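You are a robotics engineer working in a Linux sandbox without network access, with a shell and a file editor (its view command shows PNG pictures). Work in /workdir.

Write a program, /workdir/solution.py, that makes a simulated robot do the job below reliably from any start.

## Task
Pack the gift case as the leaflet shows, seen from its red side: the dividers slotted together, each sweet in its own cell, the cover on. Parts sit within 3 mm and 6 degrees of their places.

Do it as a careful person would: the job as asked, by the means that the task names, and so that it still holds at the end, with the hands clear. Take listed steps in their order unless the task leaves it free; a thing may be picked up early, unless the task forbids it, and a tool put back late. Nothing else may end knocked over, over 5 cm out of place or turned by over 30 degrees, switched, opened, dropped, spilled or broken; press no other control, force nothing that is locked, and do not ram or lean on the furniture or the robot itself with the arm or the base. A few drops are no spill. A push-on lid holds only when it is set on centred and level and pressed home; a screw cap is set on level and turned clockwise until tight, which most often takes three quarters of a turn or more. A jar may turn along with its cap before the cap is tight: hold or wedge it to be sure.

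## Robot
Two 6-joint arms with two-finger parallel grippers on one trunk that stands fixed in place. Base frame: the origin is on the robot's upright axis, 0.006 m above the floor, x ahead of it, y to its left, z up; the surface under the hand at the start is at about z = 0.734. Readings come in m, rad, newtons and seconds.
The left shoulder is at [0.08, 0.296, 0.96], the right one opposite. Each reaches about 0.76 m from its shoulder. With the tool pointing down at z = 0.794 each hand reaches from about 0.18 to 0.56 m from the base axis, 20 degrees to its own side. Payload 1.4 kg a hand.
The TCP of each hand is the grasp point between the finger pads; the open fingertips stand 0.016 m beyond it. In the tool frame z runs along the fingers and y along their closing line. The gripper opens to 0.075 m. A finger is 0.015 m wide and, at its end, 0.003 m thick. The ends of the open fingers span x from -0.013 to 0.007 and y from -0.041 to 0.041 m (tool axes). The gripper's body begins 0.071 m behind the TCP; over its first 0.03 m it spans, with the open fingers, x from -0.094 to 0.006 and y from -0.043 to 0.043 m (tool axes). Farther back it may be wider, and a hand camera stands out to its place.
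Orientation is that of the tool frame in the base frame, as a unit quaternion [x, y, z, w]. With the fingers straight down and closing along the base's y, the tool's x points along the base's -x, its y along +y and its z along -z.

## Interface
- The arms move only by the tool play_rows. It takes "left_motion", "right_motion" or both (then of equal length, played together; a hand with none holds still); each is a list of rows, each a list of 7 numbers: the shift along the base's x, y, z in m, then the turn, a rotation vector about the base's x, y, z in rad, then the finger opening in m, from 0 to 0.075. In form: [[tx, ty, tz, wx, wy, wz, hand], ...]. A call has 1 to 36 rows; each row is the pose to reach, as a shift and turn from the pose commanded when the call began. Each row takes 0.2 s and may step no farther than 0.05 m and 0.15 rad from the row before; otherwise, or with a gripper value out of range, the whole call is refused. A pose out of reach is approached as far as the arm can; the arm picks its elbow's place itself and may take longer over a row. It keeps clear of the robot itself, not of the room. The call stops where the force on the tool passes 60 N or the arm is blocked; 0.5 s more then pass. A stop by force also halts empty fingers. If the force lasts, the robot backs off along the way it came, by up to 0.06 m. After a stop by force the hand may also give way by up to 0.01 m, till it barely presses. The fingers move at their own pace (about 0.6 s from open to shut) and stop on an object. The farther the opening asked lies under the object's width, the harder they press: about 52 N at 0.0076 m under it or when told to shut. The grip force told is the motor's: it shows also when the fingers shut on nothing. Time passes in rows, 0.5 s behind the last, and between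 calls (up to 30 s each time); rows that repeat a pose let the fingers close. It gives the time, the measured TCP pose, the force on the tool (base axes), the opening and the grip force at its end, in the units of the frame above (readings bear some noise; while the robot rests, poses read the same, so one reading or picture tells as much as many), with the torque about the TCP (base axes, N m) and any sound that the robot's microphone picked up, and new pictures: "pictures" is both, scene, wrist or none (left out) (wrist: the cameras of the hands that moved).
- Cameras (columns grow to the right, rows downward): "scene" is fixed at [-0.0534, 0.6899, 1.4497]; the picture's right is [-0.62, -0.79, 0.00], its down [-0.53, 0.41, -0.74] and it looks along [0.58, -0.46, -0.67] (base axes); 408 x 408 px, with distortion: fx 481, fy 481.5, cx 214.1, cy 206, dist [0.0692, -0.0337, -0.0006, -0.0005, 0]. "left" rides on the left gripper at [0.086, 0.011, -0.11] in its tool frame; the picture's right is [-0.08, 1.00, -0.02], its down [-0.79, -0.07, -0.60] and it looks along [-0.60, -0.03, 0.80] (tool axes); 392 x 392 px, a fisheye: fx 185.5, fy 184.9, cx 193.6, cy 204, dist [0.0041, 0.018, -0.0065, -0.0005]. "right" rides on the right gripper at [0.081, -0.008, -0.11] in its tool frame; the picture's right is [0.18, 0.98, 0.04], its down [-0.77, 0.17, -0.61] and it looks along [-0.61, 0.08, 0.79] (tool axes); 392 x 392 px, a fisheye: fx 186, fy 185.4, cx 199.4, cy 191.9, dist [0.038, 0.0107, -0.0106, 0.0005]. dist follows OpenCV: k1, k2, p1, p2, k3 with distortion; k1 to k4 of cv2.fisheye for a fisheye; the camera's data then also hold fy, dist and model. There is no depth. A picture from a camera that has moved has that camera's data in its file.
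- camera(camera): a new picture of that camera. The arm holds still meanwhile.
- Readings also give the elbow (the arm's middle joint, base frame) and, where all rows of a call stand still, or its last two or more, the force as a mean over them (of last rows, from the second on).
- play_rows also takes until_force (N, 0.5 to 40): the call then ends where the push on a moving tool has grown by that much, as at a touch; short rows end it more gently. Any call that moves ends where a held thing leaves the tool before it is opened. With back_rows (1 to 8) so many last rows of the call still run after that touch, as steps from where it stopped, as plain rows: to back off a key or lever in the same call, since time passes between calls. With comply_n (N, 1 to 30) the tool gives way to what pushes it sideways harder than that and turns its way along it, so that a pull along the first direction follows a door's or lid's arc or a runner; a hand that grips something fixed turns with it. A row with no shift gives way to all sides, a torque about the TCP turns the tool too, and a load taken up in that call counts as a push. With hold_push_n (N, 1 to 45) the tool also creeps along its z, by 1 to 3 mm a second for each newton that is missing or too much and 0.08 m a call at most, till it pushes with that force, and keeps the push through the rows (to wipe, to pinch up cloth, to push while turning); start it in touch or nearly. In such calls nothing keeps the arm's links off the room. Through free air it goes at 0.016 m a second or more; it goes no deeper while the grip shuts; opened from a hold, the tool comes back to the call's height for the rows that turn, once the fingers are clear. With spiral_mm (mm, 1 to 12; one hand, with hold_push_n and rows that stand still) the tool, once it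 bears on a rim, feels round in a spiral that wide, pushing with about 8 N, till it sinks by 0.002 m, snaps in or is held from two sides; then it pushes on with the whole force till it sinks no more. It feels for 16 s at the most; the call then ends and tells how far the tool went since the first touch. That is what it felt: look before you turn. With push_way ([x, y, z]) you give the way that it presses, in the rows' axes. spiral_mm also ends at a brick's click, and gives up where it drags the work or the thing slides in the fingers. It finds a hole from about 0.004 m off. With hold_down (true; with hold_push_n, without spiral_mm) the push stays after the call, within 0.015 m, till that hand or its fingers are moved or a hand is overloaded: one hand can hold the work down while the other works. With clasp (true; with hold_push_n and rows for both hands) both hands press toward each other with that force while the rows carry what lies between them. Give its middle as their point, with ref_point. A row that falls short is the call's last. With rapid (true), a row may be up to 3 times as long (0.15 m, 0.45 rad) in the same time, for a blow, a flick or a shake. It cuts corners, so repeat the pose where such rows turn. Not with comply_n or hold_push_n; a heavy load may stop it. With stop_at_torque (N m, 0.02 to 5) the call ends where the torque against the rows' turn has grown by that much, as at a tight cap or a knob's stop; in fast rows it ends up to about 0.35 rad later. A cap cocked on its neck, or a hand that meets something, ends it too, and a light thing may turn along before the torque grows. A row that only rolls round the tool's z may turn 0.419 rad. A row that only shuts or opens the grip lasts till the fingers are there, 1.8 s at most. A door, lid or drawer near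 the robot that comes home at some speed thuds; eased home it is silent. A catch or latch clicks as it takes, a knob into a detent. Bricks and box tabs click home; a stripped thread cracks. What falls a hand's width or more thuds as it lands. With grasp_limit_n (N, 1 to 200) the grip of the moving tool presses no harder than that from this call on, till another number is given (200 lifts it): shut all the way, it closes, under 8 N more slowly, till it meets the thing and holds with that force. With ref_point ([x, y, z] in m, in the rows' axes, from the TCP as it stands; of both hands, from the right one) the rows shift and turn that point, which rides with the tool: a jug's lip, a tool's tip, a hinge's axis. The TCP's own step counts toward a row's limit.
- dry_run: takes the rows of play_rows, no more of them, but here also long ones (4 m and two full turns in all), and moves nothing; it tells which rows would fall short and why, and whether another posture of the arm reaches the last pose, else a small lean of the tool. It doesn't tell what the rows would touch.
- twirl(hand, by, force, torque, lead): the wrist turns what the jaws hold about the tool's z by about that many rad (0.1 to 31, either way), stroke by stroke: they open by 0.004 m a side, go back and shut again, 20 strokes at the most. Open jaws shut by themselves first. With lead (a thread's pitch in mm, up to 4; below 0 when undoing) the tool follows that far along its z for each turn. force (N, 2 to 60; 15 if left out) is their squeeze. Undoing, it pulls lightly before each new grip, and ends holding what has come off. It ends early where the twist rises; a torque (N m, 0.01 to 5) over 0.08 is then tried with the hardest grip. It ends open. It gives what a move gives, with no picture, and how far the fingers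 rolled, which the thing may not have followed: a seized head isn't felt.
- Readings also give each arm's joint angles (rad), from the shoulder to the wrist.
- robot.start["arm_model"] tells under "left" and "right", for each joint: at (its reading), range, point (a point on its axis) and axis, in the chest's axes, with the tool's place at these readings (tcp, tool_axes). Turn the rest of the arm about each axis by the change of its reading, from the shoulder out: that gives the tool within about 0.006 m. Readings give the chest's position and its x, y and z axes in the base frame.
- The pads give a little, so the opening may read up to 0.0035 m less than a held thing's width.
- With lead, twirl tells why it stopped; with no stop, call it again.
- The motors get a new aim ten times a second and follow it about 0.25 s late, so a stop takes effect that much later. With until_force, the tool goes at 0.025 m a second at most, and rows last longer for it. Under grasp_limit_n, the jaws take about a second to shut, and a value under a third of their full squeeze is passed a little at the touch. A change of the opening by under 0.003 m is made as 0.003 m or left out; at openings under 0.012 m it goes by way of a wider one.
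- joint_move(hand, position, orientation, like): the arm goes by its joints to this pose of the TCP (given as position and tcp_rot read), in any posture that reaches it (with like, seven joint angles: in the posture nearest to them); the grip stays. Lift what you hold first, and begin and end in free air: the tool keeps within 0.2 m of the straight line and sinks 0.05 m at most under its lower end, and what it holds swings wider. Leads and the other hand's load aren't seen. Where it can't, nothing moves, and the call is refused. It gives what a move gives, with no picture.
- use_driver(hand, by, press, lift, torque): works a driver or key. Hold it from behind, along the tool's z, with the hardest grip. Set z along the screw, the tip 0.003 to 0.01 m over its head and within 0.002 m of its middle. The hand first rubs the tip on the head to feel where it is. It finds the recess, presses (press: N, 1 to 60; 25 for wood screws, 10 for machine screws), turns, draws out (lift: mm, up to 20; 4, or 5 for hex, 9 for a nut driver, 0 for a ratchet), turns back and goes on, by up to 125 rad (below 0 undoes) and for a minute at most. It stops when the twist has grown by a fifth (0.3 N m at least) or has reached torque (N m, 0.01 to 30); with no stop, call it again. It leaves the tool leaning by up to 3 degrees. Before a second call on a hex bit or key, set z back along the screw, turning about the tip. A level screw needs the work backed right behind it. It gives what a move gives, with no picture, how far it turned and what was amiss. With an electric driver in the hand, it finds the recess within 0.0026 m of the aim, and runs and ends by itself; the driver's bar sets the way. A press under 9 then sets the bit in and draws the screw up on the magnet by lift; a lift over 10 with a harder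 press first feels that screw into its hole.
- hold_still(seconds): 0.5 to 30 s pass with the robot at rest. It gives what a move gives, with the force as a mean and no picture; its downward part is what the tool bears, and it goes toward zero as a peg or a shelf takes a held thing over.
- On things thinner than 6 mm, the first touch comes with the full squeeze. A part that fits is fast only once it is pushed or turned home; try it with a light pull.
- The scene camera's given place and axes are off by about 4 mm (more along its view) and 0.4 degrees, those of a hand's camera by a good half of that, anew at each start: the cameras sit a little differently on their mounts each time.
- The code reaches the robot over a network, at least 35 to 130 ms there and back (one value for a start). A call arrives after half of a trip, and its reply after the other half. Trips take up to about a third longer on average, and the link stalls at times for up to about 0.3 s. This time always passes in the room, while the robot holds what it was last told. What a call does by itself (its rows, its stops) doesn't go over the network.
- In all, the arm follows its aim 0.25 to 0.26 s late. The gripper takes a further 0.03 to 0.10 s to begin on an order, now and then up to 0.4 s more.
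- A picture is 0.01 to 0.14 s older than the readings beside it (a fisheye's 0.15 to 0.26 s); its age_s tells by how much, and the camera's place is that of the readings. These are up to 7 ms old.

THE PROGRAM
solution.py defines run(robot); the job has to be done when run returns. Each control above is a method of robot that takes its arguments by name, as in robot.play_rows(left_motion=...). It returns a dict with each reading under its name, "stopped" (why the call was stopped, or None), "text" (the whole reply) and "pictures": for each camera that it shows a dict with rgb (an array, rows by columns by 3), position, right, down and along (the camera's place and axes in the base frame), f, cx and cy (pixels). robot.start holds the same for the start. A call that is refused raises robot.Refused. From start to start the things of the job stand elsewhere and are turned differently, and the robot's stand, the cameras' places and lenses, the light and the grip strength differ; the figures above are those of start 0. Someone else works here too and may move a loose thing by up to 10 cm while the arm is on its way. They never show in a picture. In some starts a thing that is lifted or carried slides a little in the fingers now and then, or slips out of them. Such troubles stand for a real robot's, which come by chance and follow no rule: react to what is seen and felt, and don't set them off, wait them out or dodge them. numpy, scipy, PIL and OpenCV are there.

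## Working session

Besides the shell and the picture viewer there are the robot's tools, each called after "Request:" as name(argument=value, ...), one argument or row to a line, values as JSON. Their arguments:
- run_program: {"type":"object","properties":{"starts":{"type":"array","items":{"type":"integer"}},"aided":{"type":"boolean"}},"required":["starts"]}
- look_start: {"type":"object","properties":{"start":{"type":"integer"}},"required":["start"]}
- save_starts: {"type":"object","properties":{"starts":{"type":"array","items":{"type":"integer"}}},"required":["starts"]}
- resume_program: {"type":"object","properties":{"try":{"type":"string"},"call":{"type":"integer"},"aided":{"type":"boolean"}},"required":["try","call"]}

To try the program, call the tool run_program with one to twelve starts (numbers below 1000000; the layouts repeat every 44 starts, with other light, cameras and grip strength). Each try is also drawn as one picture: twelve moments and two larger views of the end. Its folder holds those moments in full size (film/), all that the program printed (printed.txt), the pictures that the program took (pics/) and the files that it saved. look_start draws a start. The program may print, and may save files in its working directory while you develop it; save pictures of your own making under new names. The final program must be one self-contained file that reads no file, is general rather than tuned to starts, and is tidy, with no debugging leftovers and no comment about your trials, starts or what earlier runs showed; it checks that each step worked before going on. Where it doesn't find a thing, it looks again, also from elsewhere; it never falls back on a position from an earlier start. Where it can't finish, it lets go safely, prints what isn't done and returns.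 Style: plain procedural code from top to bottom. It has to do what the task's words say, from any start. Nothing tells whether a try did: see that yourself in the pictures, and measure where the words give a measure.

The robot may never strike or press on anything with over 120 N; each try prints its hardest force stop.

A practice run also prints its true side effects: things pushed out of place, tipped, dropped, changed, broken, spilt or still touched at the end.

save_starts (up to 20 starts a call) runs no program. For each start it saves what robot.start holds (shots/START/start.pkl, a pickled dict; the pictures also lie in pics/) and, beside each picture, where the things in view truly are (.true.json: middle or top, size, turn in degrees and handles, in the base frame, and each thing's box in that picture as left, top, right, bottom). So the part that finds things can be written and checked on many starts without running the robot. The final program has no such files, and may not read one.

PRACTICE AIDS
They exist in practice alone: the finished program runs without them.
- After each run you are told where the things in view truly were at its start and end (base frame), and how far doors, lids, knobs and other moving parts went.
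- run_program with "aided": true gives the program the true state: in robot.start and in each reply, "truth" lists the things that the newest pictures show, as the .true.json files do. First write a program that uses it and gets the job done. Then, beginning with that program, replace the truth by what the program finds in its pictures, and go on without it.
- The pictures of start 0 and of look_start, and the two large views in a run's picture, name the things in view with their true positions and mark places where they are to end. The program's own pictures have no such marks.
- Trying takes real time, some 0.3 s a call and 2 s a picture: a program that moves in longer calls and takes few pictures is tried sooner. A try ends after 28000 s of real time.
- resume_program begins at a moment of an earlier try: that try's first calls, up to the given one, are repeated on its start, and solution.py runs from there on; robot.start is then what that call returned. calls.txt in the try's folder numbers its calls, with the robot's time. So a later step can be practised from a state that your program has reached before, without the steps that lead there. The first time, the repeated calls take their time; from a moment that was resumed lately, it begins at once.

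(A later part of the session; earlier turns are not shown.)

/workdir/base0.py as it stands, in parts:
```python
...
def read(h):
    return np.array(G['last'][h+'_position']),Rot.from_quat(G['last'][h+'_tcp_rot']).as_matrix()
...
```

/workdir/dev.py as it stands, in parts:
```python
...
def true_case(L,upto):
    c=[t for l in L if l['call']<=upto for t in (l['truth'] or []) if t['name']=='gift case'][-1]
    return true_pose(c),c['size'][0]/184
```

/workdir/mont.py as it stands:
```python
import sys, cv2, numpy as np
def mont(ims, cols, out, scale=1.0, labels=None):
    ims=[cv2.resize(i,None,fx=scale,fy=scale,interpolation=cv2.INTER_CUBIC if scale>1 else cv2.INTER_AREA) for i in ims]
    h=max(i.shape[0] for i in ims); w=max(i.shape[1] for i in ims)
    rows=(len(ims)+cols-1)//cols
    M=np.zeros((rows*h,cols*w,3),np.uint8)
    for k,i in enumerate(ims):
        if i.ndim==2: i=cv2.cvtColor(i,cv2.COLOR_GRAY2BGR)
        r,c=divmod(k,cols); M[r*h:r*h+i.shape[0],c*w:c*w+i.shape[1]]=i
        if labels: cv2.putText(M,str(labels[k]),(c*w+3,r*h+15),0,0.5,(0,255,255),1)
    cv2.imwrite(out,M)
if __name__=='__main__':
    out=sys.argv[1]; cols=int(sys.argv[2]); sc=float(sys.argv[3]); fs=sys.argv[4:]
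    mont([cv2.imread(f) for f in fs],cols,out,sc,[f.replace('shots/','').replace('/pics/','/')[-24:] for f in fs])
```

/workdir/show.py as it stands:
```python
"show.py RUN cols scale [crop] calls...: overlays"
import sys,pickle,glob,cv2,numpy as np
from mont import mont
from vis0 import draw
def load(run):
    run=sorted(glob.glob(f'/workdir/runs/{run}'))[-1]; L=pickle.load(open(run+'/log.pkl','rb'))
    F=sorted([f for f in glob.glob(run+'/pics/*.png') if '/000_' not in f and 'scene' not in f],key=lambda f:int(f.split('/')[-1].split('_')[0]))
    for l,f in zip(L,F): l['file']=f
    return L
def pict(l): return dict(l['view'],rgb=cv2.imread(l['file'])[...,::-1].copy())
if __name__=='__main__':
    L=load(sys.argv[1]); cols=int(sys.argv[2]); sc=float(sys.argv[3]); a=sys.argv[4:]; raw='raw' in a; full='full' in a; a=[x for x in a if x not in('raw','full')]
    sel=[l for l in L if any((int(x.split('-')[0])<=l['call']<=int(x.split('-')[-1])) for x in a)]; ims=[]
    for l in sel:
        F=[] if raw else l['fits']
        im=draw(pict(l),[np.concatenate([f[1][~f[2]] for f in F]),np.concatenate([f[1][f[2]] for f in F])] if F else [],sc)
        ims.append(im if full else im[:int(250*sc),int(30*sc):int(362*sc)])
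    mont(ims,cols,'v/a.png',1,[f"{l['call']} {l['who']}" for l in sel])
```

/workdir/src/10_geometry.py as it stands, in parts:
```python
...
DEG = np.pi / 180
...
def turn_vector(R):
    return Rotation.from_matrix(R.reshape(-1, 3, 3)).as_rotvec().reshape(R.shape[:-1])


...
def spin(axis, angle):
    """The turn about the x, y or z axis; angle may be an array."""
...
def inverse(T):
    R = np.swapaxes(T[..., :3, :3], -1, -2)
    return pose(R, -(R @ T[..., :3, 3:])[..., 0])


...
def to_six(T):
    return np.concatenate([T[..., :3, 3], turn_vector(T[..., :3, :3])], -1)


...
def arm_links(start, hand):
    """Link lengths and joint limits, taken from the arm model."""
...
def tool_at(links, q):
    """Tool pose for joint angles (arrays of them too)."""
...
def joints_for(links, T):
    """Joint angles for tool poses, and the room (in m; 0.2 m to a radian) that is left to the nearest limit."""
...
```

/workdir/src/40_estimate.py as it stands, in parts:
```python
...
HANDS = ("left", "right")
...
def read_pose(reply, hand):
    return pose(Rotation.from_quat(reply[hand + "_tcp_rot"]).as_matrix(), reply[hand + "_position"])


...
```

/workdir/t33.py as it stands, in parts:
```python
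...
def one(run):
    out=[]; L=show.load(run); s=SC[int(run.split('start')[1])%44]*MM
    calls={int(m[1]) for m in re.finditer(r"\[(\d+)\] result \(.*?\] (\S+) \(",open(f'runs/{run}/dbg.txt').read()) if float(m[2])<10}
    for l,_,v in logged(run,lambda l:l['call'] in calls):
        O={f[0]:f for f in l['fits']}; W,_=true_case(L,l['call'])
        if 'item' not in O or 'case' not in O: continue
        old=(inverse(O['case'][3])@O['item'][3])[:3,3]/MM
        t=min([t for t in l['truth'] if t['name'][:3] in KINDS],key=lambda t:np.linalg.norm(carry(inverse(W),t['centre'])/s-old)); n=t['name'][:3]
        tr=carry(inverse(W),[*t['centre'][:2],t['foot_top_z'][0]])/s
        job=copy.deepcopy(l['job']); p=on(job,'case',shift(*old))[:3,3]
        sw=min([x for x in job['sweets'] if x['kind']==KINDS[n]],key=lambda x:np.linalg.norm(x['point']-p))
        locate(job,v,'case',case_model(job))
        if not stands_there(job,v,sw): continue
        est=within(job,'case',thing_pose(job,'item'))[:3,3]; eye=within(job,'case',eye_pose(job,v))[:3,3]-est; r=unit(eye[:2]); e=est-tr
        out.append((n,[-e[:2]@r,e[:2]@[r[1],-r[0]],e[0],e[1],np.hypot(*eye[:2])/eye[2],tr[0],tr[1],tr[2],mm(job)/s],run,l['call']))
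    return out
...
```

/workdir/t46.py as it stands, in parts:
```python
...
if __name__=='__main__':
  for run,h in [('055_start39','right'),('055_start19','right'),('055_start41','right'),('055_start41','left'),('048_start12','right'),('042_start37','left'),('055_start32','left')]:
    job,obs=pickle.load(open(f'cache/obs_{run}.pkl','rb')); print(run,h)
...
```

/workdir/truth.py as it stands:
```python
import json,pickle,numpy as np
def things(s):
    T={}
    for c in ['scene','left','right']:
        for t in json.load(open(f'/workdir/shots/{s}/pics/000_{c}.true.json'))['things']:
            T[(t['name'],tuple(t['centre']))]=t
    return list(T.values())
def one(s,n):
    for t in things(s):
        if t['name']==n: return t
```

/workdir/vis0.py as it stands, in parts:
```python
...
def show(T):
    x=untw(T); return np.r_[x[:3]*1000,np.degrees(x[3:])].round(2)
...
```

```bash
cd /workdir && cat > t47.py <<'E'
from dev import *
def errs(run,h):
    job,obs=pickle.load(open(f'cache/obs_{run}.pkl','rb')); L=show.load(run); links=job[h]['links']; out=[]
    for o in obs:
        if o['hand']!=h or o['thing']!='case': continue
        C,size=true_case(L,o['call']); T=o['T'].copy(); T[:3,3]*=size
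        R=tool_at(links,o['q']); P=inverse(R@job[h]['mount'])@C
        T=T@spin('z',np.round(to_six(inverse(T)@P)[5]/(np.pi/2))*np.pi/2)
        E=C@inverse(T)@inverse(job[h]['mount']); A=spin('z',-links['side']*o['q'][0])[:3,:3]
        out.append((o,A@(E-R)[:3,3]*1000,np.degrees(A@turn_vector(E[:3,:3]@R[:3,:3].T)),np.degrees(joints_for(links,E)[0]-o['q']),E,R))
    return out
if __name__=='__main__':
    for o,dp,dr,dq,_,_ in errs(sys.argv[1],sys.argv[2]): print(o['call'],o['who'][:7],round(o['share'],2),np.degrees(o['q']).round().astype(int),dp.round(1),dr.round(1),dq.round(1))
E
python3 t47.py 055_start41 left | sed 's/  */ /g'; python3 t47.py 055_start39 right | sed 's/  */ /g' | head -32
```

```text
14 look_ro 0.8 [34 38 47 77 97 23] [ 177.3 51.6 -338.9] [ 1.8 -3. 0.3] [ -4.3 57.3 -33.7 -27.3 0.3 -4.3]
17 look_at 0.96 [31 53 47 66 89 1] [ 136.9 -8.7 -233.9] [ 1.4 -3.8 0. ] [ 1.2 42.8 -33.3 -13.3 1.7 0.8]
19 look_at 0.89 [ 33 64 40 67 109 57] [ 65.9 85.9 -162.3] [ 1.4 -3.2 0.6] [ -8. 31. -25.8 -11.1 -0.5 -7.9]
21 look_at 0.85 [ 31 68 34 71 72 -55] [ 61.3 -82.9 -163.1] [ 1.3 -3.2 0.9] [ 8.5 28.1 -20.4 -13.4 3.1 9.4]
64 reach_f 0.83 [ 18 62 49 70 80 110] [ -18. -4.2 -209.4] [ 1.5 -3.8 0.4] [ 1. 16.8 17.7 -38.5 1.6 1.4]
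66 reach_f 0.84 [ 18 64 52 64 80 111] [ -19. -1.7 -173.6] [ 1.6 -3.8 0.3] [ 0.7 14.4 14.1 -32.5 1.6 1. ]
91 take_di 0.89 [ 18 66 56 57 79 111] [ -20.1 -3.2 -145.4] [ 1.7 -3.8 -0.2] [ 0.9 12.3 11.9 -28.1 1.7 0.6]
112 look_at 0.72 [32 64 44 56 88 1] [ 103.8 -2.4 -157.5] [ 1.3 -3.5 0.6] [ 0.6 32. -29.9 -5.6 1.6 0.7]
129 look_at 0.77 [32 69 37 58 89 0] [ 92.6 -4.3 -145.2] [ 1.2 -3.3 0.4] [ 0.7 27.1 -23. -7.4 1.6 0.7]
141 look_at 0.72 [32 59 50 55 88 0] [ 113.3 -4.2 -174.1] [ 1.4 -3.6 0.4] [ 0.8 37.1 -35.8 -4.9 1.7 0.7]
160 look_at 0.74 [ 25 66 34 70 64 -59] [ 44.5 -127.9 -167.4] [ 1.6 -3.5 1.1] [ 13.3 29.1 -20.4 -17.8 5.6 14.7]
162 look_at 0.8 [ 35 51 65 41 106 33] [ 99.7 71.2 -151.7] [ 1.3 -3.4 0.3] [ -6.5 43.6 -51.1 2.4 -1.7 -6.3]
379 watch_s 0.78 [28 59 59 34 85 -5] [ 82.5 -51.1 -117.2] [ 1.2 -2.9 0.5] [ 5.3 36. -45.3 6.2 4. 4.3]
392 watch_s 0.77 [28 62 62 28 85 -6] [ 81.6 -52.2 -81.7] [ 1.1 -3.1 0.3] [ 5.3 33.2 -48.1 11.7 3.9 4.3]
398 look_at 0.86 [29 66 38 51 88 0] [ 71. -28.2 -155.3] [ 1.3 -2.9 0.9] [ 3.1 29.4 -24.1 -8.1 3. 2.9]
400 look_at 0.88 [ 34 67 38 53 116 45] [ 39.2 64.9 -132.6] [ 0.8 -2.9 0.5] [ -6.2 27.5 -24.5 -8.4 -1.8 -6. ]
440 look_ag 0.74 [ 27 60 58 34 81 -12] [ 75.5 -64.2 -111.8] [ 1.2 -2.8 0.1] [ 6.5 34.9 -44.4 6.2 4.4 5.1]
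443 look_ag 0.61 [ 27 63 61 28 81 -13] [ 75.5 -68.2 -75.7] [ 1.3 -3.2 0.4] [ 6.9 32. -47.1 11.3 4.9 5.6]
554 watch_s 0.66 [ 22 62 52 47 81 -17] [ 84.9 -117.5 -135.4] [ 1.1 -2.7 0.3] [ 11.3 33.7 -37.7 0.3 5.4 10.4]
560 watch_s 0.7 [ 23 64 55 41 81 -18] [ 82.7 -117.3 -101.9] [ 1.2 -3.1 0.1] [ 11.4 31.4 -40.8 5.2 5.8 10.2]
572 look_at 0.81 [24 63 43 52 88 1] [ 83.1 -73.8 -161.7] [ 1.2 -2.7 0.8] [ 7.3 32.6 -29.5 -5.7 4.5 6.9]
574 look_at 0.81 [ 27 67 38 59 109 45] [ 55.9 12.2 -145.2] [ 0.8 -2.6 1.2] [ -0.9 28.3 -24.2 -6.7 0.8 0. ]
577 look_ag 0.75 [ 23 61 54 44 84 -10] [ 91.9 -99.8 -128.6] [ 1.1 -3. 0.1] [ 9.7 34.4 -40.6 2.8 4.9 8.5]
581 look_ag 0.76 [ 23 64 57 39 84 -10] [ 90.3 -99.9 -96.4] [ 1.3 -3.4 0.5] [ 9.7 31.9 -42.9 7.3 5.4 8.8]
622 look_at 0.85 [ 27 68 34 61 109 45] [ 52.3 11.5 -147.4] [ 0.9 -3.3 1.2] [ -0.8 26.5 -20. -9.8 0.9 0.1]
689 watch_s 0.62 [35 59 59 37 86 -6] [ 92.3 18.7 -124.3] [ 1.5 -2.8 0.8] [ -1.3 36.5 -45. 5.8 1.1 -1.1]
708 watch_s 0.59 [35 63 59 33 85 -6] [ 88.2 16.6 -92.5] [ 1.5 -2.4 0.9] [ -1.1 32.5 -44.9 10.1 1.2 -0.9]
719 look_at 0.7 [37 70 29 59 88 0] [ 74.1 42.4 -162.7] [ 1. -2.3 1.4] [ -3.6 25.5 -15.3 -12.4 -0.1 -2.4]
721 look_at 0.63 [ 41 66 40 55 112 44] [ 47.5 132.9 -136.7] [ 1.3 -3.9 0.4] [-12.7 28.9 -26.1 -11. -4. -12.4]
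724 look_ag 0.61 [36 59 60 36 90 2] [ 93.2 38. -116.9] [ 1.4 -2.9 0.8] [ -3.2 36.1 -45.9 6.9 0.1 -2.6]
783 look_ag 0.68 [ 41 62 54 43 110 39] [ 60.7 131.5 -108.3] [ 1.4 -3.7 0.3] [-12.4 32.6 -39.9 -0.3 -4.2 -12. ]
787 look_ag 0.65 [ 41 65 54 38 111 39] [ 54.7 128.1 -84. ] [ 1.9 -3.5 0.4] [-12. 30.2 -40.6 2.9 -3.9 -11.6]
23 look_at 0.83 [28 53 46 61 90 2] [ 136.2 9.1 -236.8] [-1.9 6.5 1.5] [ 1.3 41.6 -31.8 -3.3 1.7 -0.8]
25 look_at 0.78 [ 28 61 41 57 69 -52] [ 46.6 81.3 -174.6] [-1.8 6. 1.5] [ 8.2 32.7 -27.7 -1. 3.4 6.4]
27 look_at 0.74 [ 34 67 33 59 117 62] [ 37.2 -129.2 -153.1] [-1.7 8.1 1.2] [-11.7 26. -19.2 -5.1 -2.2 -14.4]
49 watch_d 0.74 [ 12 69 39 62 69 104] [ -26.3 8.2 -209. ] [-1.6 6.2 1.7] [ 1.3 29.7 -13.9 -9.4 1.5 -0.6]
66 look_at 0.85 [30 59 48 42 89 4] [ 93.5 -15.6 -168.8] [-2.2 6.7 1.2] [ -0.9 34.7 -34.3 6.2 1.1 -2.8]
68 look_at 0.81 [ 24 63 39 54 61 -54] [ 26.5 108.7 -159.4] [-1.6 5.9 1.1] [ 11. 29.7 -25.1 -2.8 4.8 9.6]
70 look_at 0.92 [ 31 58 50 37 104 28] [ 71.4 -62.8 -165.9] [-2.6 7.2 1.1] [ -5.1 35.4 -35.9 6. -0.9 -7. ]
89 watch_d 0.81 [ 22 57 54 64 93 113] [ 4.1 -62.3 -184.3] [-1.1 7.5 1.8] [ -6.5 39.9 -38.6 5.7 1.3 -8.3]
103 reach_f 0.72 [ 26 58 46 64 79 -62] [ 61.1 120.2 -192.7] [-1.2 6.6 1.9] [ 11.8 37.3 -32.6 0.4 2. 9.8]
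105 reach_f 0.76 [ 26 60 51 58 79 -63] [ 58.1 121.5 -159.6] [-1.3 6.6 2. ] [ 12. 35.9 -37.4 6.6 2.2 9.9]
115 look_at 0.78 [30 63 43 43 89 4] [ 83.8 -16.2 -157.3] [-2.3 6.9 1.2] [ -0.9 30.8 -29.6 5.6 1.1 -3. ]
117 look_at 0.83 [ 32 62 39 63 76 -51] [ 58.6 46.7 -187.9] [-1.2 6.8 1.5] [ 4.7 32.6 -24.9 -1.6 1.6 3. ]
119 look_at 0.83 [ 35 45 74 27 106 31] [ 114.5 -102.4 -156.8] [-2.8 6.8 1.5] [ -8.7 48.1 -60.7 16.5 -2.6 -10.8]
121 reach_f 0.8 [ 27 54 56 58 80 -62] [ 71.2 118.7 -188.7] [-1.3 6.7 2. ] [ 11.7 41.7 -41.9 5.5 2.2 9.5]
123 reach_f 0.77 [ 26 56 59 51 80 -62] [ 66.4 121.2 -153.8] [-1.4 6.4 2.2] [ 12. 39.4 -45.7 11.3 2.5 9.6]
127 take_di 0.79 [ 26 58 62 47 80 -62] [ 67.5 122.7 -129. ] [-1.4 6.4 2.3] [ 12.1 37.9 -48.5 15.7 2.5 9.7]
149 look_at 0.85 [ 36 40 79 27 106 33] [ 128.6 -112.3 -170.6] [-3.1 6.7 2. ] [ -9.6 52.7 -65.4 16.1 -3. -12.2]
164 watch_d 0.84 [34 58 53 50 97 35] [ 111.2 -115.4 -165.6] [-2.2 6.8 2.1] [ -9.6 37.1 -39.4 7.6 -0.7 -12. ]
205 look_at 0.74 [ 34 61 43 45 103 33] [ 68.3 -103. -171.4] [-2.2 7.5 1.3] [ -8.8 32.4 -28.9 1.6 -2.3 -10.4]
207 look_at 0.76 [ 27 58 50 48 61 -54] [ 38.5 75. -154.8] [-2. 5.6 1.3] [ 7.8 35.1 -36.6 4.5 4. 6.1]
223 watch_d 0.82 [28 54 60 50 93 29] [ 142. -49.1 -172.5] [-2.2 6.3 1.8] [ -3.7 41.3 -45.9 10.4 1.1 -5.9]
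273 look_at 0.68 [29 57 51 44 99 28] [ 96. -41.9 -171.1] [-2.5 7.1 2. ] [ -3.2 36.5 -36.9 6.5 0.3 -5.9]
275 look_at 0.71 [ 21 49 66 41 61 -54] [ 62.4 130.7 -154. ] [-1.8 5.4 1.6] [ 13.2 43.5 -52. 9.2 5.7 11.3]
308 watch_s 0.77 [ 26 44 91 -7 107 20] [106.7 10.4 -98.7] [-3. 6.6 1.5] [ 1.5 48.8 -77.5 34.6 1.9 -2.3]
312 watch_s 0.68 [ 26 48 93 -11 108 21] [110.3 8.8 -64.3] [-3.3 6.5 1.3] [ 1.4 44.8 -79.1 40.1 2.3 -2.4]
321 look_at 0.86 [23 62 42 42 90 5] [ 73.9 50.6 -173.3] [-2.2 7. 1.3] [ 5. 32. -28.3 3.5 3.5 2.2]
323 look_at 0.74 [ 20 61 45 45 66 -40] [ 34.5 141.1 -159.9] [-1.9 6. 1.3] [ 13.8 32.6 -31.1 0.9 7. 11.1]
326 look_ag 0.77 [21 57 59 29 84 -7] [ 81.3 92.9 -139.7] [-2.4 6.4 1.3] [ 8.9 37. -45.4 14.6 5.6 5.4]
349 watch_s 0.77 [21 61 59 27 84 -6] [ 78.7 92.3 -108.6] [-2.2 6.8 1.6] [ 8.7 32.9 -44.8 18.6 5.1 5.3]
361 look_at 0.85 [22 65 34 46 89 4] [ 64. 55.4 -181. ] [-2.2 7.9 0.7] [ 5.5 28.6 -20.4 -0.1 4. 3.1]
388 watch_s 0.7 [ 31 52 74 8 108 25] [ 73.9 -47.8 -110.5] [-3.2 7.6 0.9] [ -3.8 41.3 -60.3 24.7 -0.7 -6.1]
391 watch_s 0.67 [ 31 55 76 4 109 25] [ 76.5 -47. -79.5] [-2.8 7.6 1. ] [ -3.9 38.2 -62.2 29.6 -1. -6. ]
```

```bash
cd /workdir && sed -i 's/T\[:3,3\]\*=size$/T[:3,3]*=job["state"][36]/; s/,dr.round(1),dq.round(1))/,dr.round(1))/' t47.py && python3 t47.py 055_start41 left | sed 's/  */ /g; s/\[ /[/g' | cut -d' ' -f1,3- | head -30;  python3 t47.py 055_start39 right | sed 's/  */ /g; s/\[ /[/g' | cut -d' ' -f1,3- | head -28
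```

```text
14 0.8 [34 38 47 77 97 23] [3.7 -12. 8.8] [1.8 -3. 0.3]
17 0.96 [31 53 47 66 89 1] [0.2 -8.9 3.8] [1.4 -3.8 0. ]
19 0.89 [33 64 40 67 109 57] [2. -2.1 2.2] [1.4 -3.2 0.6]
21 0.85 [31 68 34 71 72 -55] [5.3 5. -0.6] [1.3 -3.2 0.9]
64 0.83 [18 62 49 70 80 110] [0.1 1.2 2. ] [1.5 -3.8 0.4]
66 0.84 [18 64 52 64 80 111] [-0.8 -0.7 2.4] [1.6 -3.8 0.3]
91 0.89 [18 66 56 57 79 111] [-1.1 -3.3 3.3] [1.7 -3.8 -0.2]
112 0.72 [32 64 44 56 88 1] [1.8 -3.5 3.1] [1.3 -3.5 0.6]
129 0.77 [32 69 37 58 89 0] [3.3 3.4 1.5] [1.2 -3.3 0.4]
141 0.72 [32 59 50 55 88 0] [-0.1 -6.3 4.4] [1.4 -3.6 0.4]
160 0.74 [25 66 34 70 64 -59] [5. 6.6 0.2] [1.6 -3.5 1.1]
162 0.8 [35 51 65 41 106 33] [0.6 -7.9 6.6] [1.3 -3.4 0.3]
379 0.78 [28 59 59 34 85 -5] [-0. -4.1 7.1] [1.2 -2.9 0.5]
392 0.77 [28 62 62 28 85 -6] [-0.4 -4.5 7.1] [1.1 -3.1 0.3]
398 0.86 [29 66 38 51 88 0] [4.2 2.1 3.7] [1.3 -2.9 0.9]
400 0.88 [34 67 38 53 116 45] [2.7 -1.7 3.7] [0.8 -2.9 0.5]
440 0.74 [27 60 58 34 81 -12] [-0.1 -5.9 6.9] [1.2 -2.8 0.1]
443 0.61 [27 63 61 28 81 -13] [-0.5 -5.9 6.8] [1.3 -3.2 0.4]
554 0.66 [22 62 52 47 81 -17] [-1.4 -0.3 4.9] [1.1 -2.7 0.3]
560 0.7 [23 64 55 41 81 -18] [-2.1 -2.2 5.7] [1.2 -3.1 0.1]
572 0.81 [24 63 43 52 88 1] [2.2 2.2 4.3] [1.2 -2.7 0.8]
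574 0.81 [27 67 38 59 109 45] [3.6 5. 2.6] [0.8 -2.6 1.2]
577 0.75 [23 61 54 44 84 -10] [-1.2 -3.7 7.4] [1.1 -3. 0.1]
581 0.76 [23 64 57 39 84 -10] [-2. -4.4 6.4] [1.3 -3.4 0.5]
622 0.85 [27 68 34 61 109 45] [2.4 6.1 2.2] [0.9 -3.3 1.2]
689 0.62 [35 59 59 37 86 -6] [1. -7. 5.7] [1.5 -2.8 0.8]
708 0.59 [35 63 59 33 85 -6] [0.1 -8.1 5.9] [1.5 -2.4 0.9]
719 0.7 [37 70 29 59 88 0] [7.5 6.4 0.9] [1. -2.3 1.4]
721 0.63 [41 66 40 55 112 44] [0.9 -7.4 5.8] [1.3 -3.9 0.4]
724 0.61 [36 59 60 36 90 2] [2.5 -8.5 5.5] [1.4 -2.9 0.8]
23 0.83 [28 53 46 61 90 2] [-17.8 -14.5 -13.1] [-1.9 6.5 1.5]
25 0.78 [28 61 41 57 69 -52] [-18.3 -12.5 -17. ] [-1.8 6. 1.5]
27 0.74 [34 67 33 59 117 62] [-25.1 -13. -19.2] [-1.7 8.1 1.2]
49 0.74 [12 69 39 62 69 104] [-18.8 -8.5 -17. ] [-1.6 6.2 1.7]
66 0.85 [30 59 48 42 89 4] [-17.6 -15.4 -19.6] [-2.2 6.7 1.2]
68 0.81 [24 63 39 54 61 -54] [-17.3 -12.1 -20. ] [-1.6 5.9 1.1]
70 0.92 [31 58 50 37 104 28] [-16.6 -15.3 -21.3] [-2.6 7.2 1.1]
89 0.81 [22 57 54 64 93 113] [-14.9 -10.6 -10.8] [-1.1 7.5 1.8]
103 0.72 [26 58 46 64 79 -62] [-15.9 -14.2 -10.6] [-1.2 6.6 1.9]
105 0.76 [26 60 51 58 79 -63] [-15.4 -13.1 -10.1] [-1.3 6.6 2. ]
115 0.78 [30 63 43 43 89 4] [-19.6 -14.9 -20. ] [-2.3 6.9 1.2]
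117 0.83 [32 62 39 63 76 -51] [-19. -15.9 -14.2] [-1.2 6.8 1.5]
119 0.83 [35 45 74 27 106 31] [-9. -17.2 -16.8] [-2.8 6.8 1.5]
121 0.8 [27 54 56 58 80 -62] [-12.7 -13.2 -9.2] [-1.3 6.7 2. ]
123 0.77 [26 56 59 51 80 -62] [-12.5 -13. -9.3] [-1.4 6.4 2.2]
127 0.79 [26 58 62 47 80 -62] [-12.5 -13.4 -9.4] [-1.4 6.4 2.3]
149 0.85 [36 40 79 27 106 33] [-8.4 -17.6 -16.4] [-3.1 6.7 2. ]
164 0.84 [34 58 53 50 97 35] [-18.1 -15.2 -13.3] [-2.2 6.8 2.1]
205 0.74 [34 61 43 45 103 33] [-19.9 -15.1 -20.5] [-2.2 7.5 1.3]
207 0.76 [27 58 50 48 61 -54] [-14.4 -12.5 -18.3] [-2. 5.6 1.3]
223 0.82 [28 54 60 50 93 29] [-15.4 -15. -10. ] [-2.2 6.3 1.8]
273 0.68 [29 57 51 44 99 28] [-17.7 -11.6 -18.2] [-2.5 7.1 2. ]
275 0.71 [21 49 66 41 61 -54] [-9.1 -12. -15.1] [-1.8 5.4 1.6]
308 0.77 [26 44 91 -7 107 20] [-1.9 -12.7 -20.2] [-3. 6.6 1.5]
312 0.68 [26 48 93 -11 108 21] [-1.5 -14.6 -19.1] [-3.3 6.5 1.3]
321 0.86 [23 62 42 42 90 5] [-18.6 -12.6 -21.7] [-2.2 7. 1.3]
323 0.74 [20 61 45 45 66 -40] [-16. -11.8 -20.8] [-1.9 6. 1.3]
326 0.77 [21 57 59 29 84 -7] [-13.3 -15.1 -18.2] [-2.4 6.4 1.3]
```

```bash
cd /workdir && cat > t48.py <<'E'
from t47 import *
import re
import matplotlib; matplotlib.use('Agg'); import matplotlib.pyplot as plt
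def moves(run,h):
    M=pickle.load(open(f'runs/{run}/mov.pkl','rb')); calls=[int(l[1:l.index(']')]) for l in open(f'runs/{run}/dbg.txt') if re.match(r'\[\d+\]   mv ',l)]
    return [(c,m[1],m[2]) for c,m in zip(calls,M) if m[0]==h]
def playstate(M,j,b):
    s=0; last=None; out={}
    for c,q,a in M:
        if last is not None: s=np.clip(s-(q[j]-last),-b,b)
        last=q[j]; out[c]=s
    return lambda call: out[max(c for c in out if c<=call)]
if __name__=='__main__':
  R=[('055_start41','left'),('055_start41','right'),('055_start19','right'),('055_start32','left')]
  fig,ax=plt.subplots(4,5,figsize=(17,11))
  for row,(run,h) in zip(ax,R):
    E=errs(run,h); M=moves(run,h); P=playstate(M,0,0.6*DEG)
    t=np.array([e[1][1] for e in E]); q=np.degrees([e[0]['q'] for e in E]); s=np.degrees([P(e[0]['call']) for e in E])
    for a,x,n in zip(row,[s,q[:,0],q[:,1],q[:,2],[e[0]['call'] for e in E]],['play','q1','q2','q3','call']): a.scatter(x,t,c=q[:,0] if n!='q1' else q[:,1],s=18); a.set_title(f'{run} {h} {n}',fontsize=8)
  plt.tight_layout(); plt.savefig('v/a.png',dpi=85)
E
python3 t48.py
```

```text
Traceback (most recent call last):
  File "/workdir/t48.py", line 3, in <module>
    import matplotlib; matplotlib.use('Agg'); import matplotlib.pyplot as plt
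    ^^^^^^^^^^^^^^^^^
ModuleNotFoundError: No module named 'matplotlib'
```

View /workdir/v/a.png

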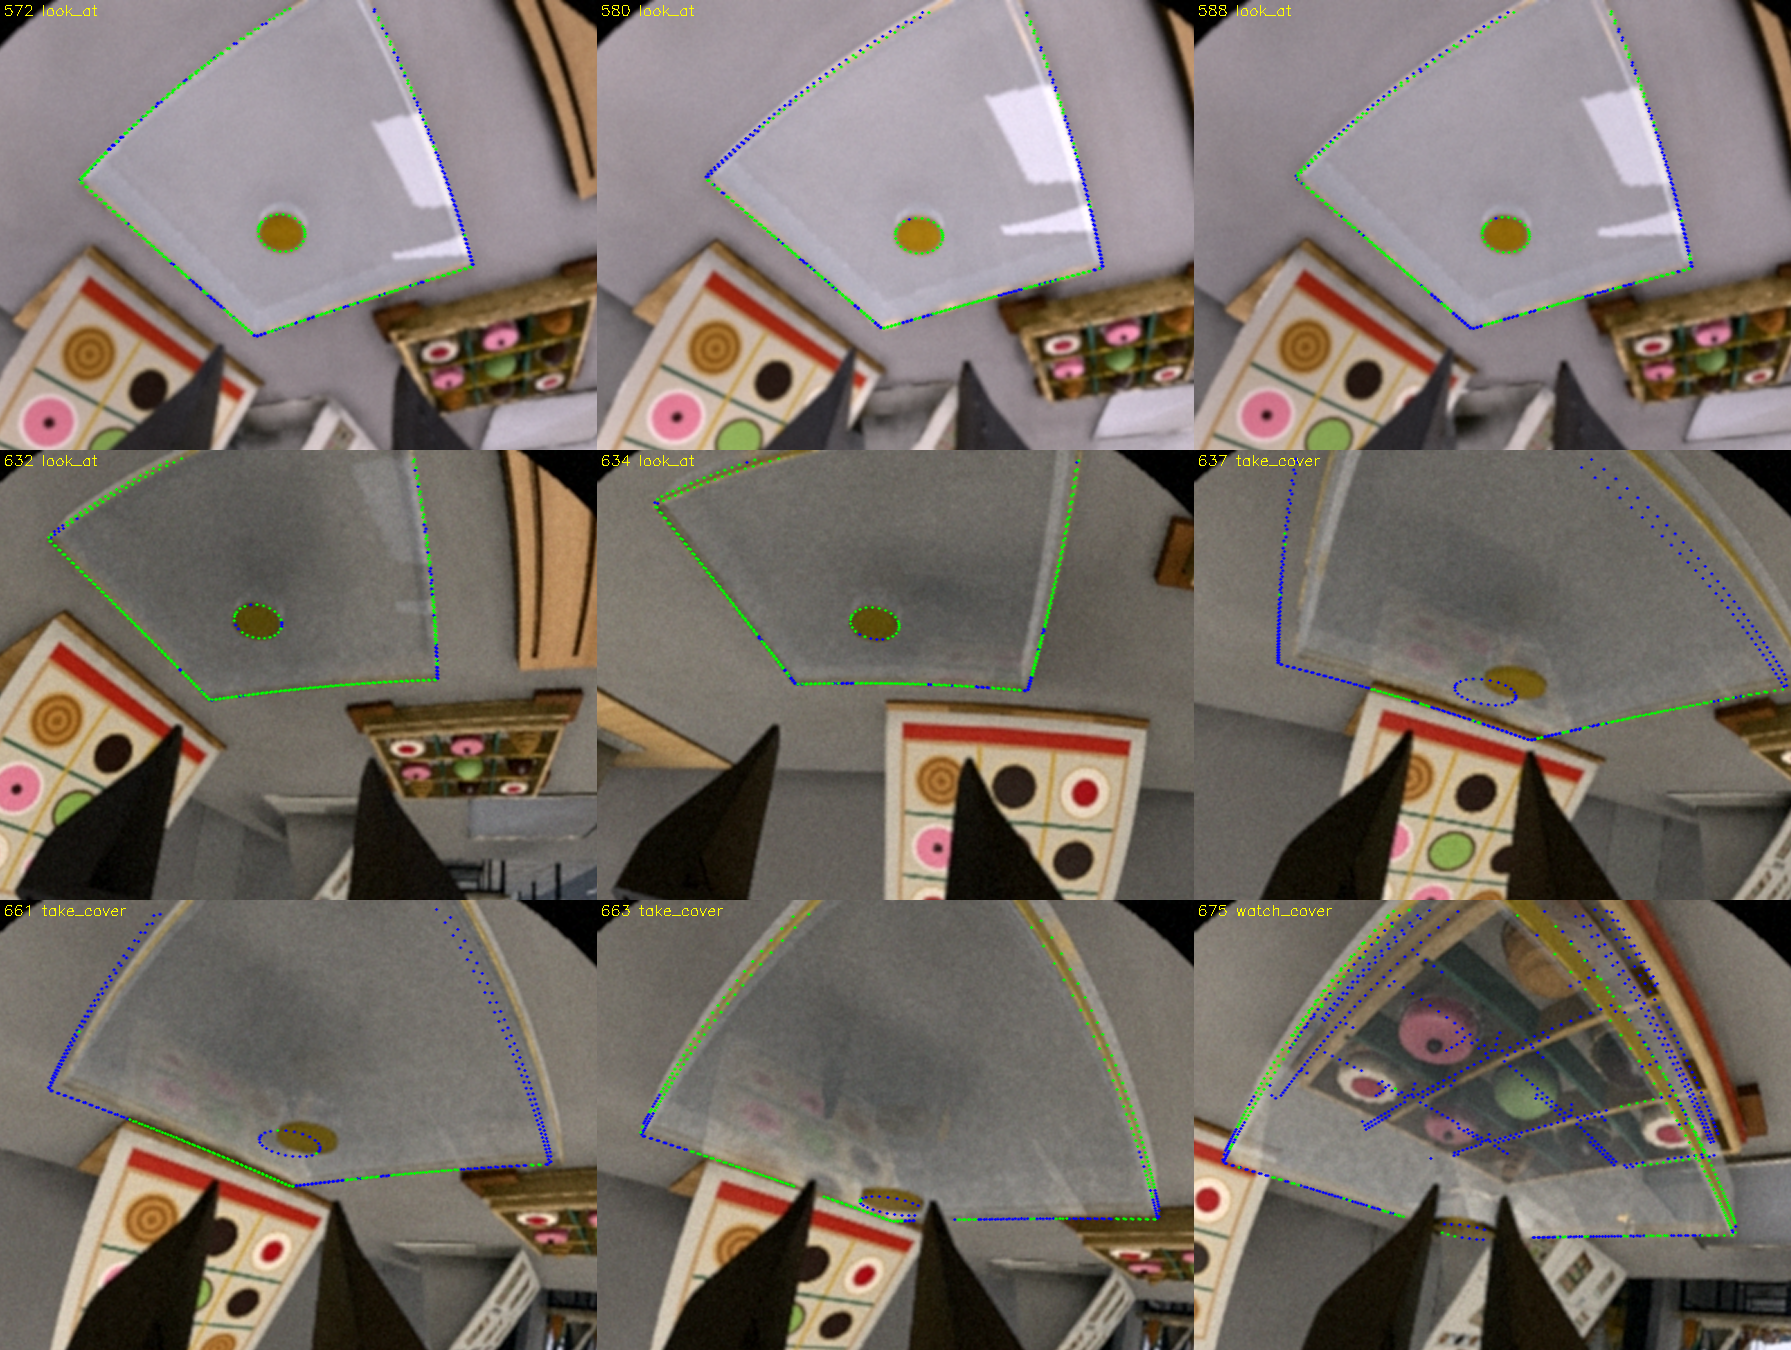

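```bash
cd /workdir && cat > plot.py <<'E'
import cv2,numpy as np
def scatter(x,y,c,title,w=290,h=200):
    im=np.full((h,w,3),255,np.uint8); x,y,c=(np.array(a,float) for a in(x,y,c)); n=lambda a:(a-a.min())/(np.ptp(a)+1e-9)
    col=cv2.applyColorMap((n(c)*255).astype(np.uint8)[:,None],cv2.COLORMAP_JET)[:,0]
    for a,b,k in zip(n(x),n(y),col): cv2.circle(im,(int(12+a*(w-24)),int(h-12-b*(h-44))),3,k.tolist(),-1)
    cv2.putText(im,title,(3,11),0,0.38,(0,0,0)); cv2.putText(im,f'x {x.min():.1f}..{x.max():.1f} y {y.min():.1f}..{y.max():.1f}',(3,23),0,0.38,(0,0,0)); im[-1]=im[:,-1]=0
    return im
def grid(rows): cv2.imwrite('/workdir/v/a.png',np.vstack([np.hstack(r) for r in rows]))
E
python3 - <<'E'
s=open('/workdir/t48.py').read()
s=s.replace("import matplotlib; matplotlib.use('Agg'); import matplotlib.pyplot as plt","from plot import *").replace("fig,ax=plt.subplots(4,5,figsize=(17,11))","rows=[]").replace("for row,(run,h) in zip(ax,R):","for run,h in R:")
s=s[:s.index("    for a,x,n in zip(row")]+"""    rows.append([scatter(x,t,q[:,0] if n!='q1' else q[:,1],f'{run} {h} {n}') for x,n in zip([s,q[:,0],q[:,1],q[:,2],[e[0]['call'] for e in E]],['play','q1','q2','q3','call'])])
  grid(rows)
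"""
open('/workdir/t48.py','w').write(s)
E
python3 t48.py
```

```text
(no output)
```

View /workdir/v/a.png

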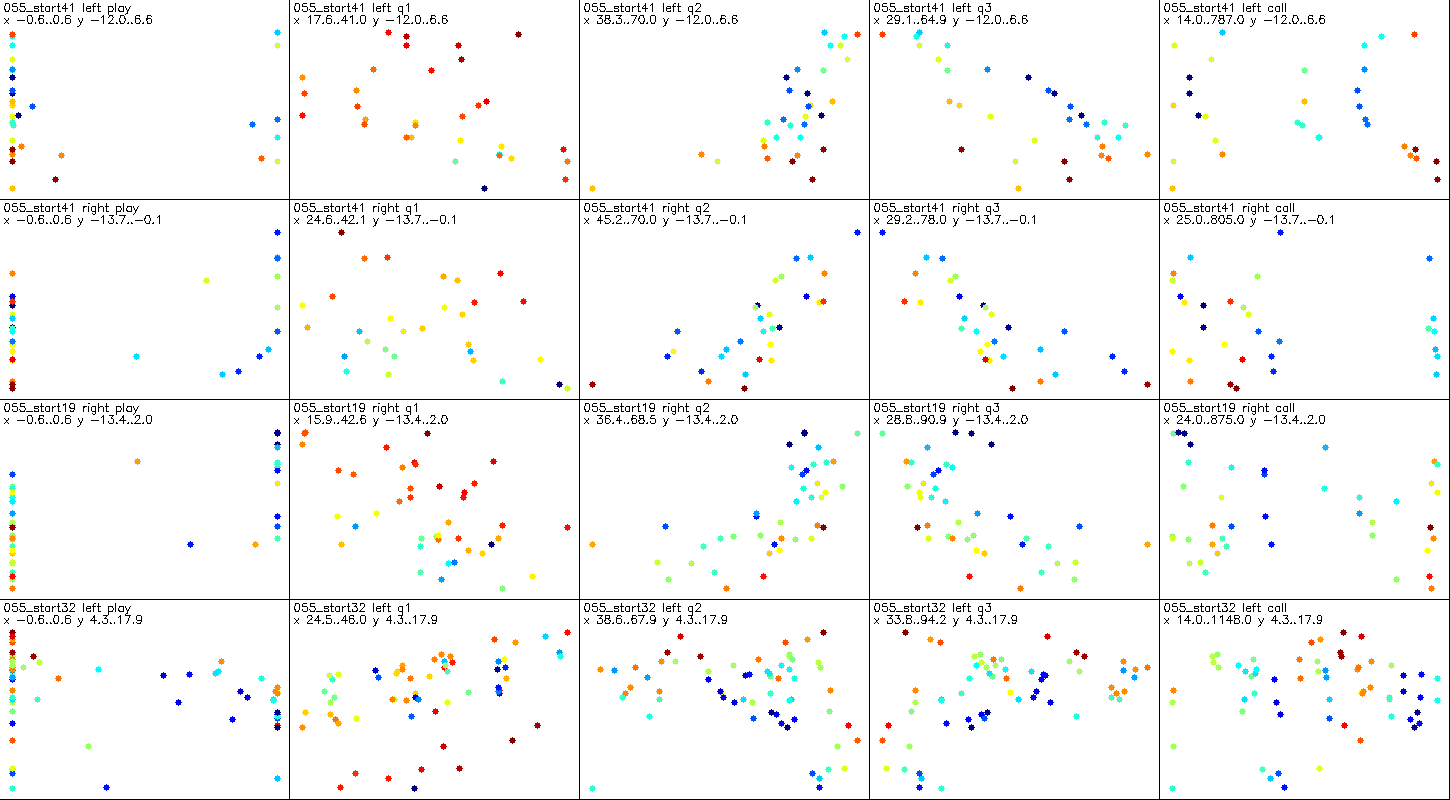

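```bash
cd /workdir && ls runs/055_start41 | head; sed -n '20,22p' runs/055_start41/calls.txt | cut -c1-400; ls runs/055_start41/pics | head -5; ls runs | head -30 | tr '\n' ' '; python3 - <<'E'
import sys; sys.path.insert(0,'/workdir')
from dev import *
for s in (41,39,19,32,29,35,0,6):
    r=pickle.load(open(f'/workdir/shots/{s}/start.pkl','rb'))
    for h in HANDS:
        L=arm_links(r,h); print(s,h,np.degrees(np.delete(r[h+'_joint angles'],2)-joints_for(L,read_pose(r,h))[0]).round(2),r[h+'_joint angles'][2])
E
```

```text
calls.txt
dbg.txt
film
film.png
log.pkl
mov.pkl
pics
printed.txt
solution.py
20 44.5 s play_rows
21 44.6 s camera
22 49.1 s play_rows
000_left.json
000_left.png
000_right.json
000_right.png
000_scene.json
002_start1 005_start24 006_start24 007_start0 007_start14 007_start20 007_start23 007_start27 007_start7 008_start24 009_start24 010_start24 011_start20 011_start24 011_start36 011_start7 012_start20 012_start24 012_start36 012_start7 013_start20 013_start24 013_start30 013_start7 014_start20 014_start24 014_start30 014_start7 015_start20 015_start21 41 left [-0.02 -0.01  0.1  -0.08  0.01  0.1 ] 0.0
41 right [ 0.03  0.07 -0.03  0.04 -0.02  0.03] 0.0
39 left [ 0.03  0.03 -0.02 -0.08 -0.02  0.03] 0.0
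39 right [-0.13 -0.05  0.09 -0.01 -0.06 -0.07] 0.0
19 left [-0.1   0.05 -0.08  0.12 -0.04 -0.1 ] 0.0
19 right [-0.01 -0.08  0.08 -0.04 -0.07 -0.02] 0.0
32 left [-0.07 -0.07  0.09 -0.07  0.04 -0.07] 0.0
32 right [ 0.04  0.04 -0.06  0.02  0.04  0.04] 0.0
29 left [-0.02 -0.   -0.01 -0.   -0.02 -0.02] 0.0
29 right [-0.04  0.13 -0.18  0.08 -0.07 -0.04] 0.0
35 left [ 0.01  0.03 -0.02 -0.04  0.07  0.01] 0.0
35 right [-0.03  0.01 -0.02 -0.01  0.02 -0.03] 0.0
0 left [-0.08  0.07 -0.16  0.06 -0.11 -0.08] 0.0
0 right [ 0.02 -0.09  0.05 -0.04  0.02  0.02] 0.0
6 left [-0.04  0.03  0.01 -0.01  0.02 -0.04] 0.0
6 right [ 0.04 -0.06  0.1  -0.06 -0.04 -0.07] 0.0
```

```bash
cd /workdir && cat > t49.py <<'E'
from t48 import *
import itertools
R=[('055_start41','left'),('055_start41','right'),('055_start19','right'),('055_start32','left'),('055_start39','right'),('048_start12','right'),('048_start16','left'),('042_start42','right'),('048_start22','right')]
D={}
for run,h in R:
    E=errs(run,h); M=moves(run,h); P=playstate(M,0,0.125*DEG); side=1 if h=='right' else -1
    q=np.array([e[0]['q'] for e in E]); X=np.array([e[5][:3,3] for e in E]); s=np.array([P(e[0]['call']) for e in E])
    Y=np.array([np.r_[e[1],e[2]] for e in E])*[1,side,1,side,1,side]; Y[:,1]-=s*550; Y[:,5]-=np.degrees(s)
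    D[run,h]=q,X,Y
    F=dict(zip(['q1','q2','q3','q4','q5','q6'],q.T),x=X[:,0]*5,y=X[:,1]*5*side,z=X[:,2]*5,q23=q[:,1]+q[:,2],q234=q[:,1:4].sum(1),s=s*100,iq3=0.3/(q[:,2]-0.24))
    best=[]
    for c in itertools.combinations(F,3):
        A=np.c_[np.ones(len(q)),np.array([F[k] for k in c]).T]; w=np.linalg.lstsq(A,Y[:,1],rcond=None)[0]; best.append((round(float((A@w-Y[:,1]).std()),2),c,w[1:].round(1).tolist()))
    print(run,h,Y[:,1].std().round(2),*sorted(best)[:2])
pickle.dump(D,open('cache/D.pkl','wb'))
E
python3 t49.py
```

```text
055_start41 left 5.17 (1.63, ('q1', 'z', 'iq3'), [23.5, 6.4, -24.8]) (1.64, ('q1', 'q23', 'iq3'), [24.1, -12.4, -29.9])
055_start41 right 3.15 (1.24, ('q1', 'q4', 'iq3'), [-10.8, 4.3, 11.8]) (1.24, ('x', 'q234', 'iq3'), [7.8, 10.8, 12.1])
055_start19 right 3.65 (1.34, ('q1', 'q6', 'iq3'), [-18.1, 1.0, 15.3]) (1.41, ('q1', 'y', 'iq3'), [-28.8, 5.0, 14.1])
055_start32 left 3.05 (1.62, ('q1', 'q2', 'iq3'), [-17.3, -17.2, 23.2]) (1.66, ('q2', 'y', 'iq3'), [-9.8, -7.9, 20.6])
055_start39 right 1.4 (0.74, ('q1', 'q4', 'q6'), [-7.4, 2.8, 1.1]) (0.82, ('q1', 'q6', 'q23'), [-8.5, 1.0, -4.5])
048_start12 right 1.7 (0.84, ('q6', 'y', 'iq3'), [1.0, -5.4, 5.0]) (0.88, ('q5', 'y', 'iq3'), [2.6, -5.2, 5.2])
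048_start16 left 1.57 (0.9, ('q1', 'q2', 'iq3'), [7.6, -8.2, 6.9]) (0.9, ('q1', 'q5', 'z'), [5.5, 3.1, 4.2])
042_start42 right 1.35 (0.78, ('q1', 'q3', 'iq3'), [5.4, 3.1, 6.9]) (0.81, ('q1', 'q2', 'iq3'), [5.4, -4.9, 5.9])
048_start22 right 1.67 (0.78, ('q1', 'z', 'iq3'), [6.7, 2.7, -3.8]) (0.8, ('q1', 'q23', 'iq3'), [6.9, -2.6, -4.3])
```

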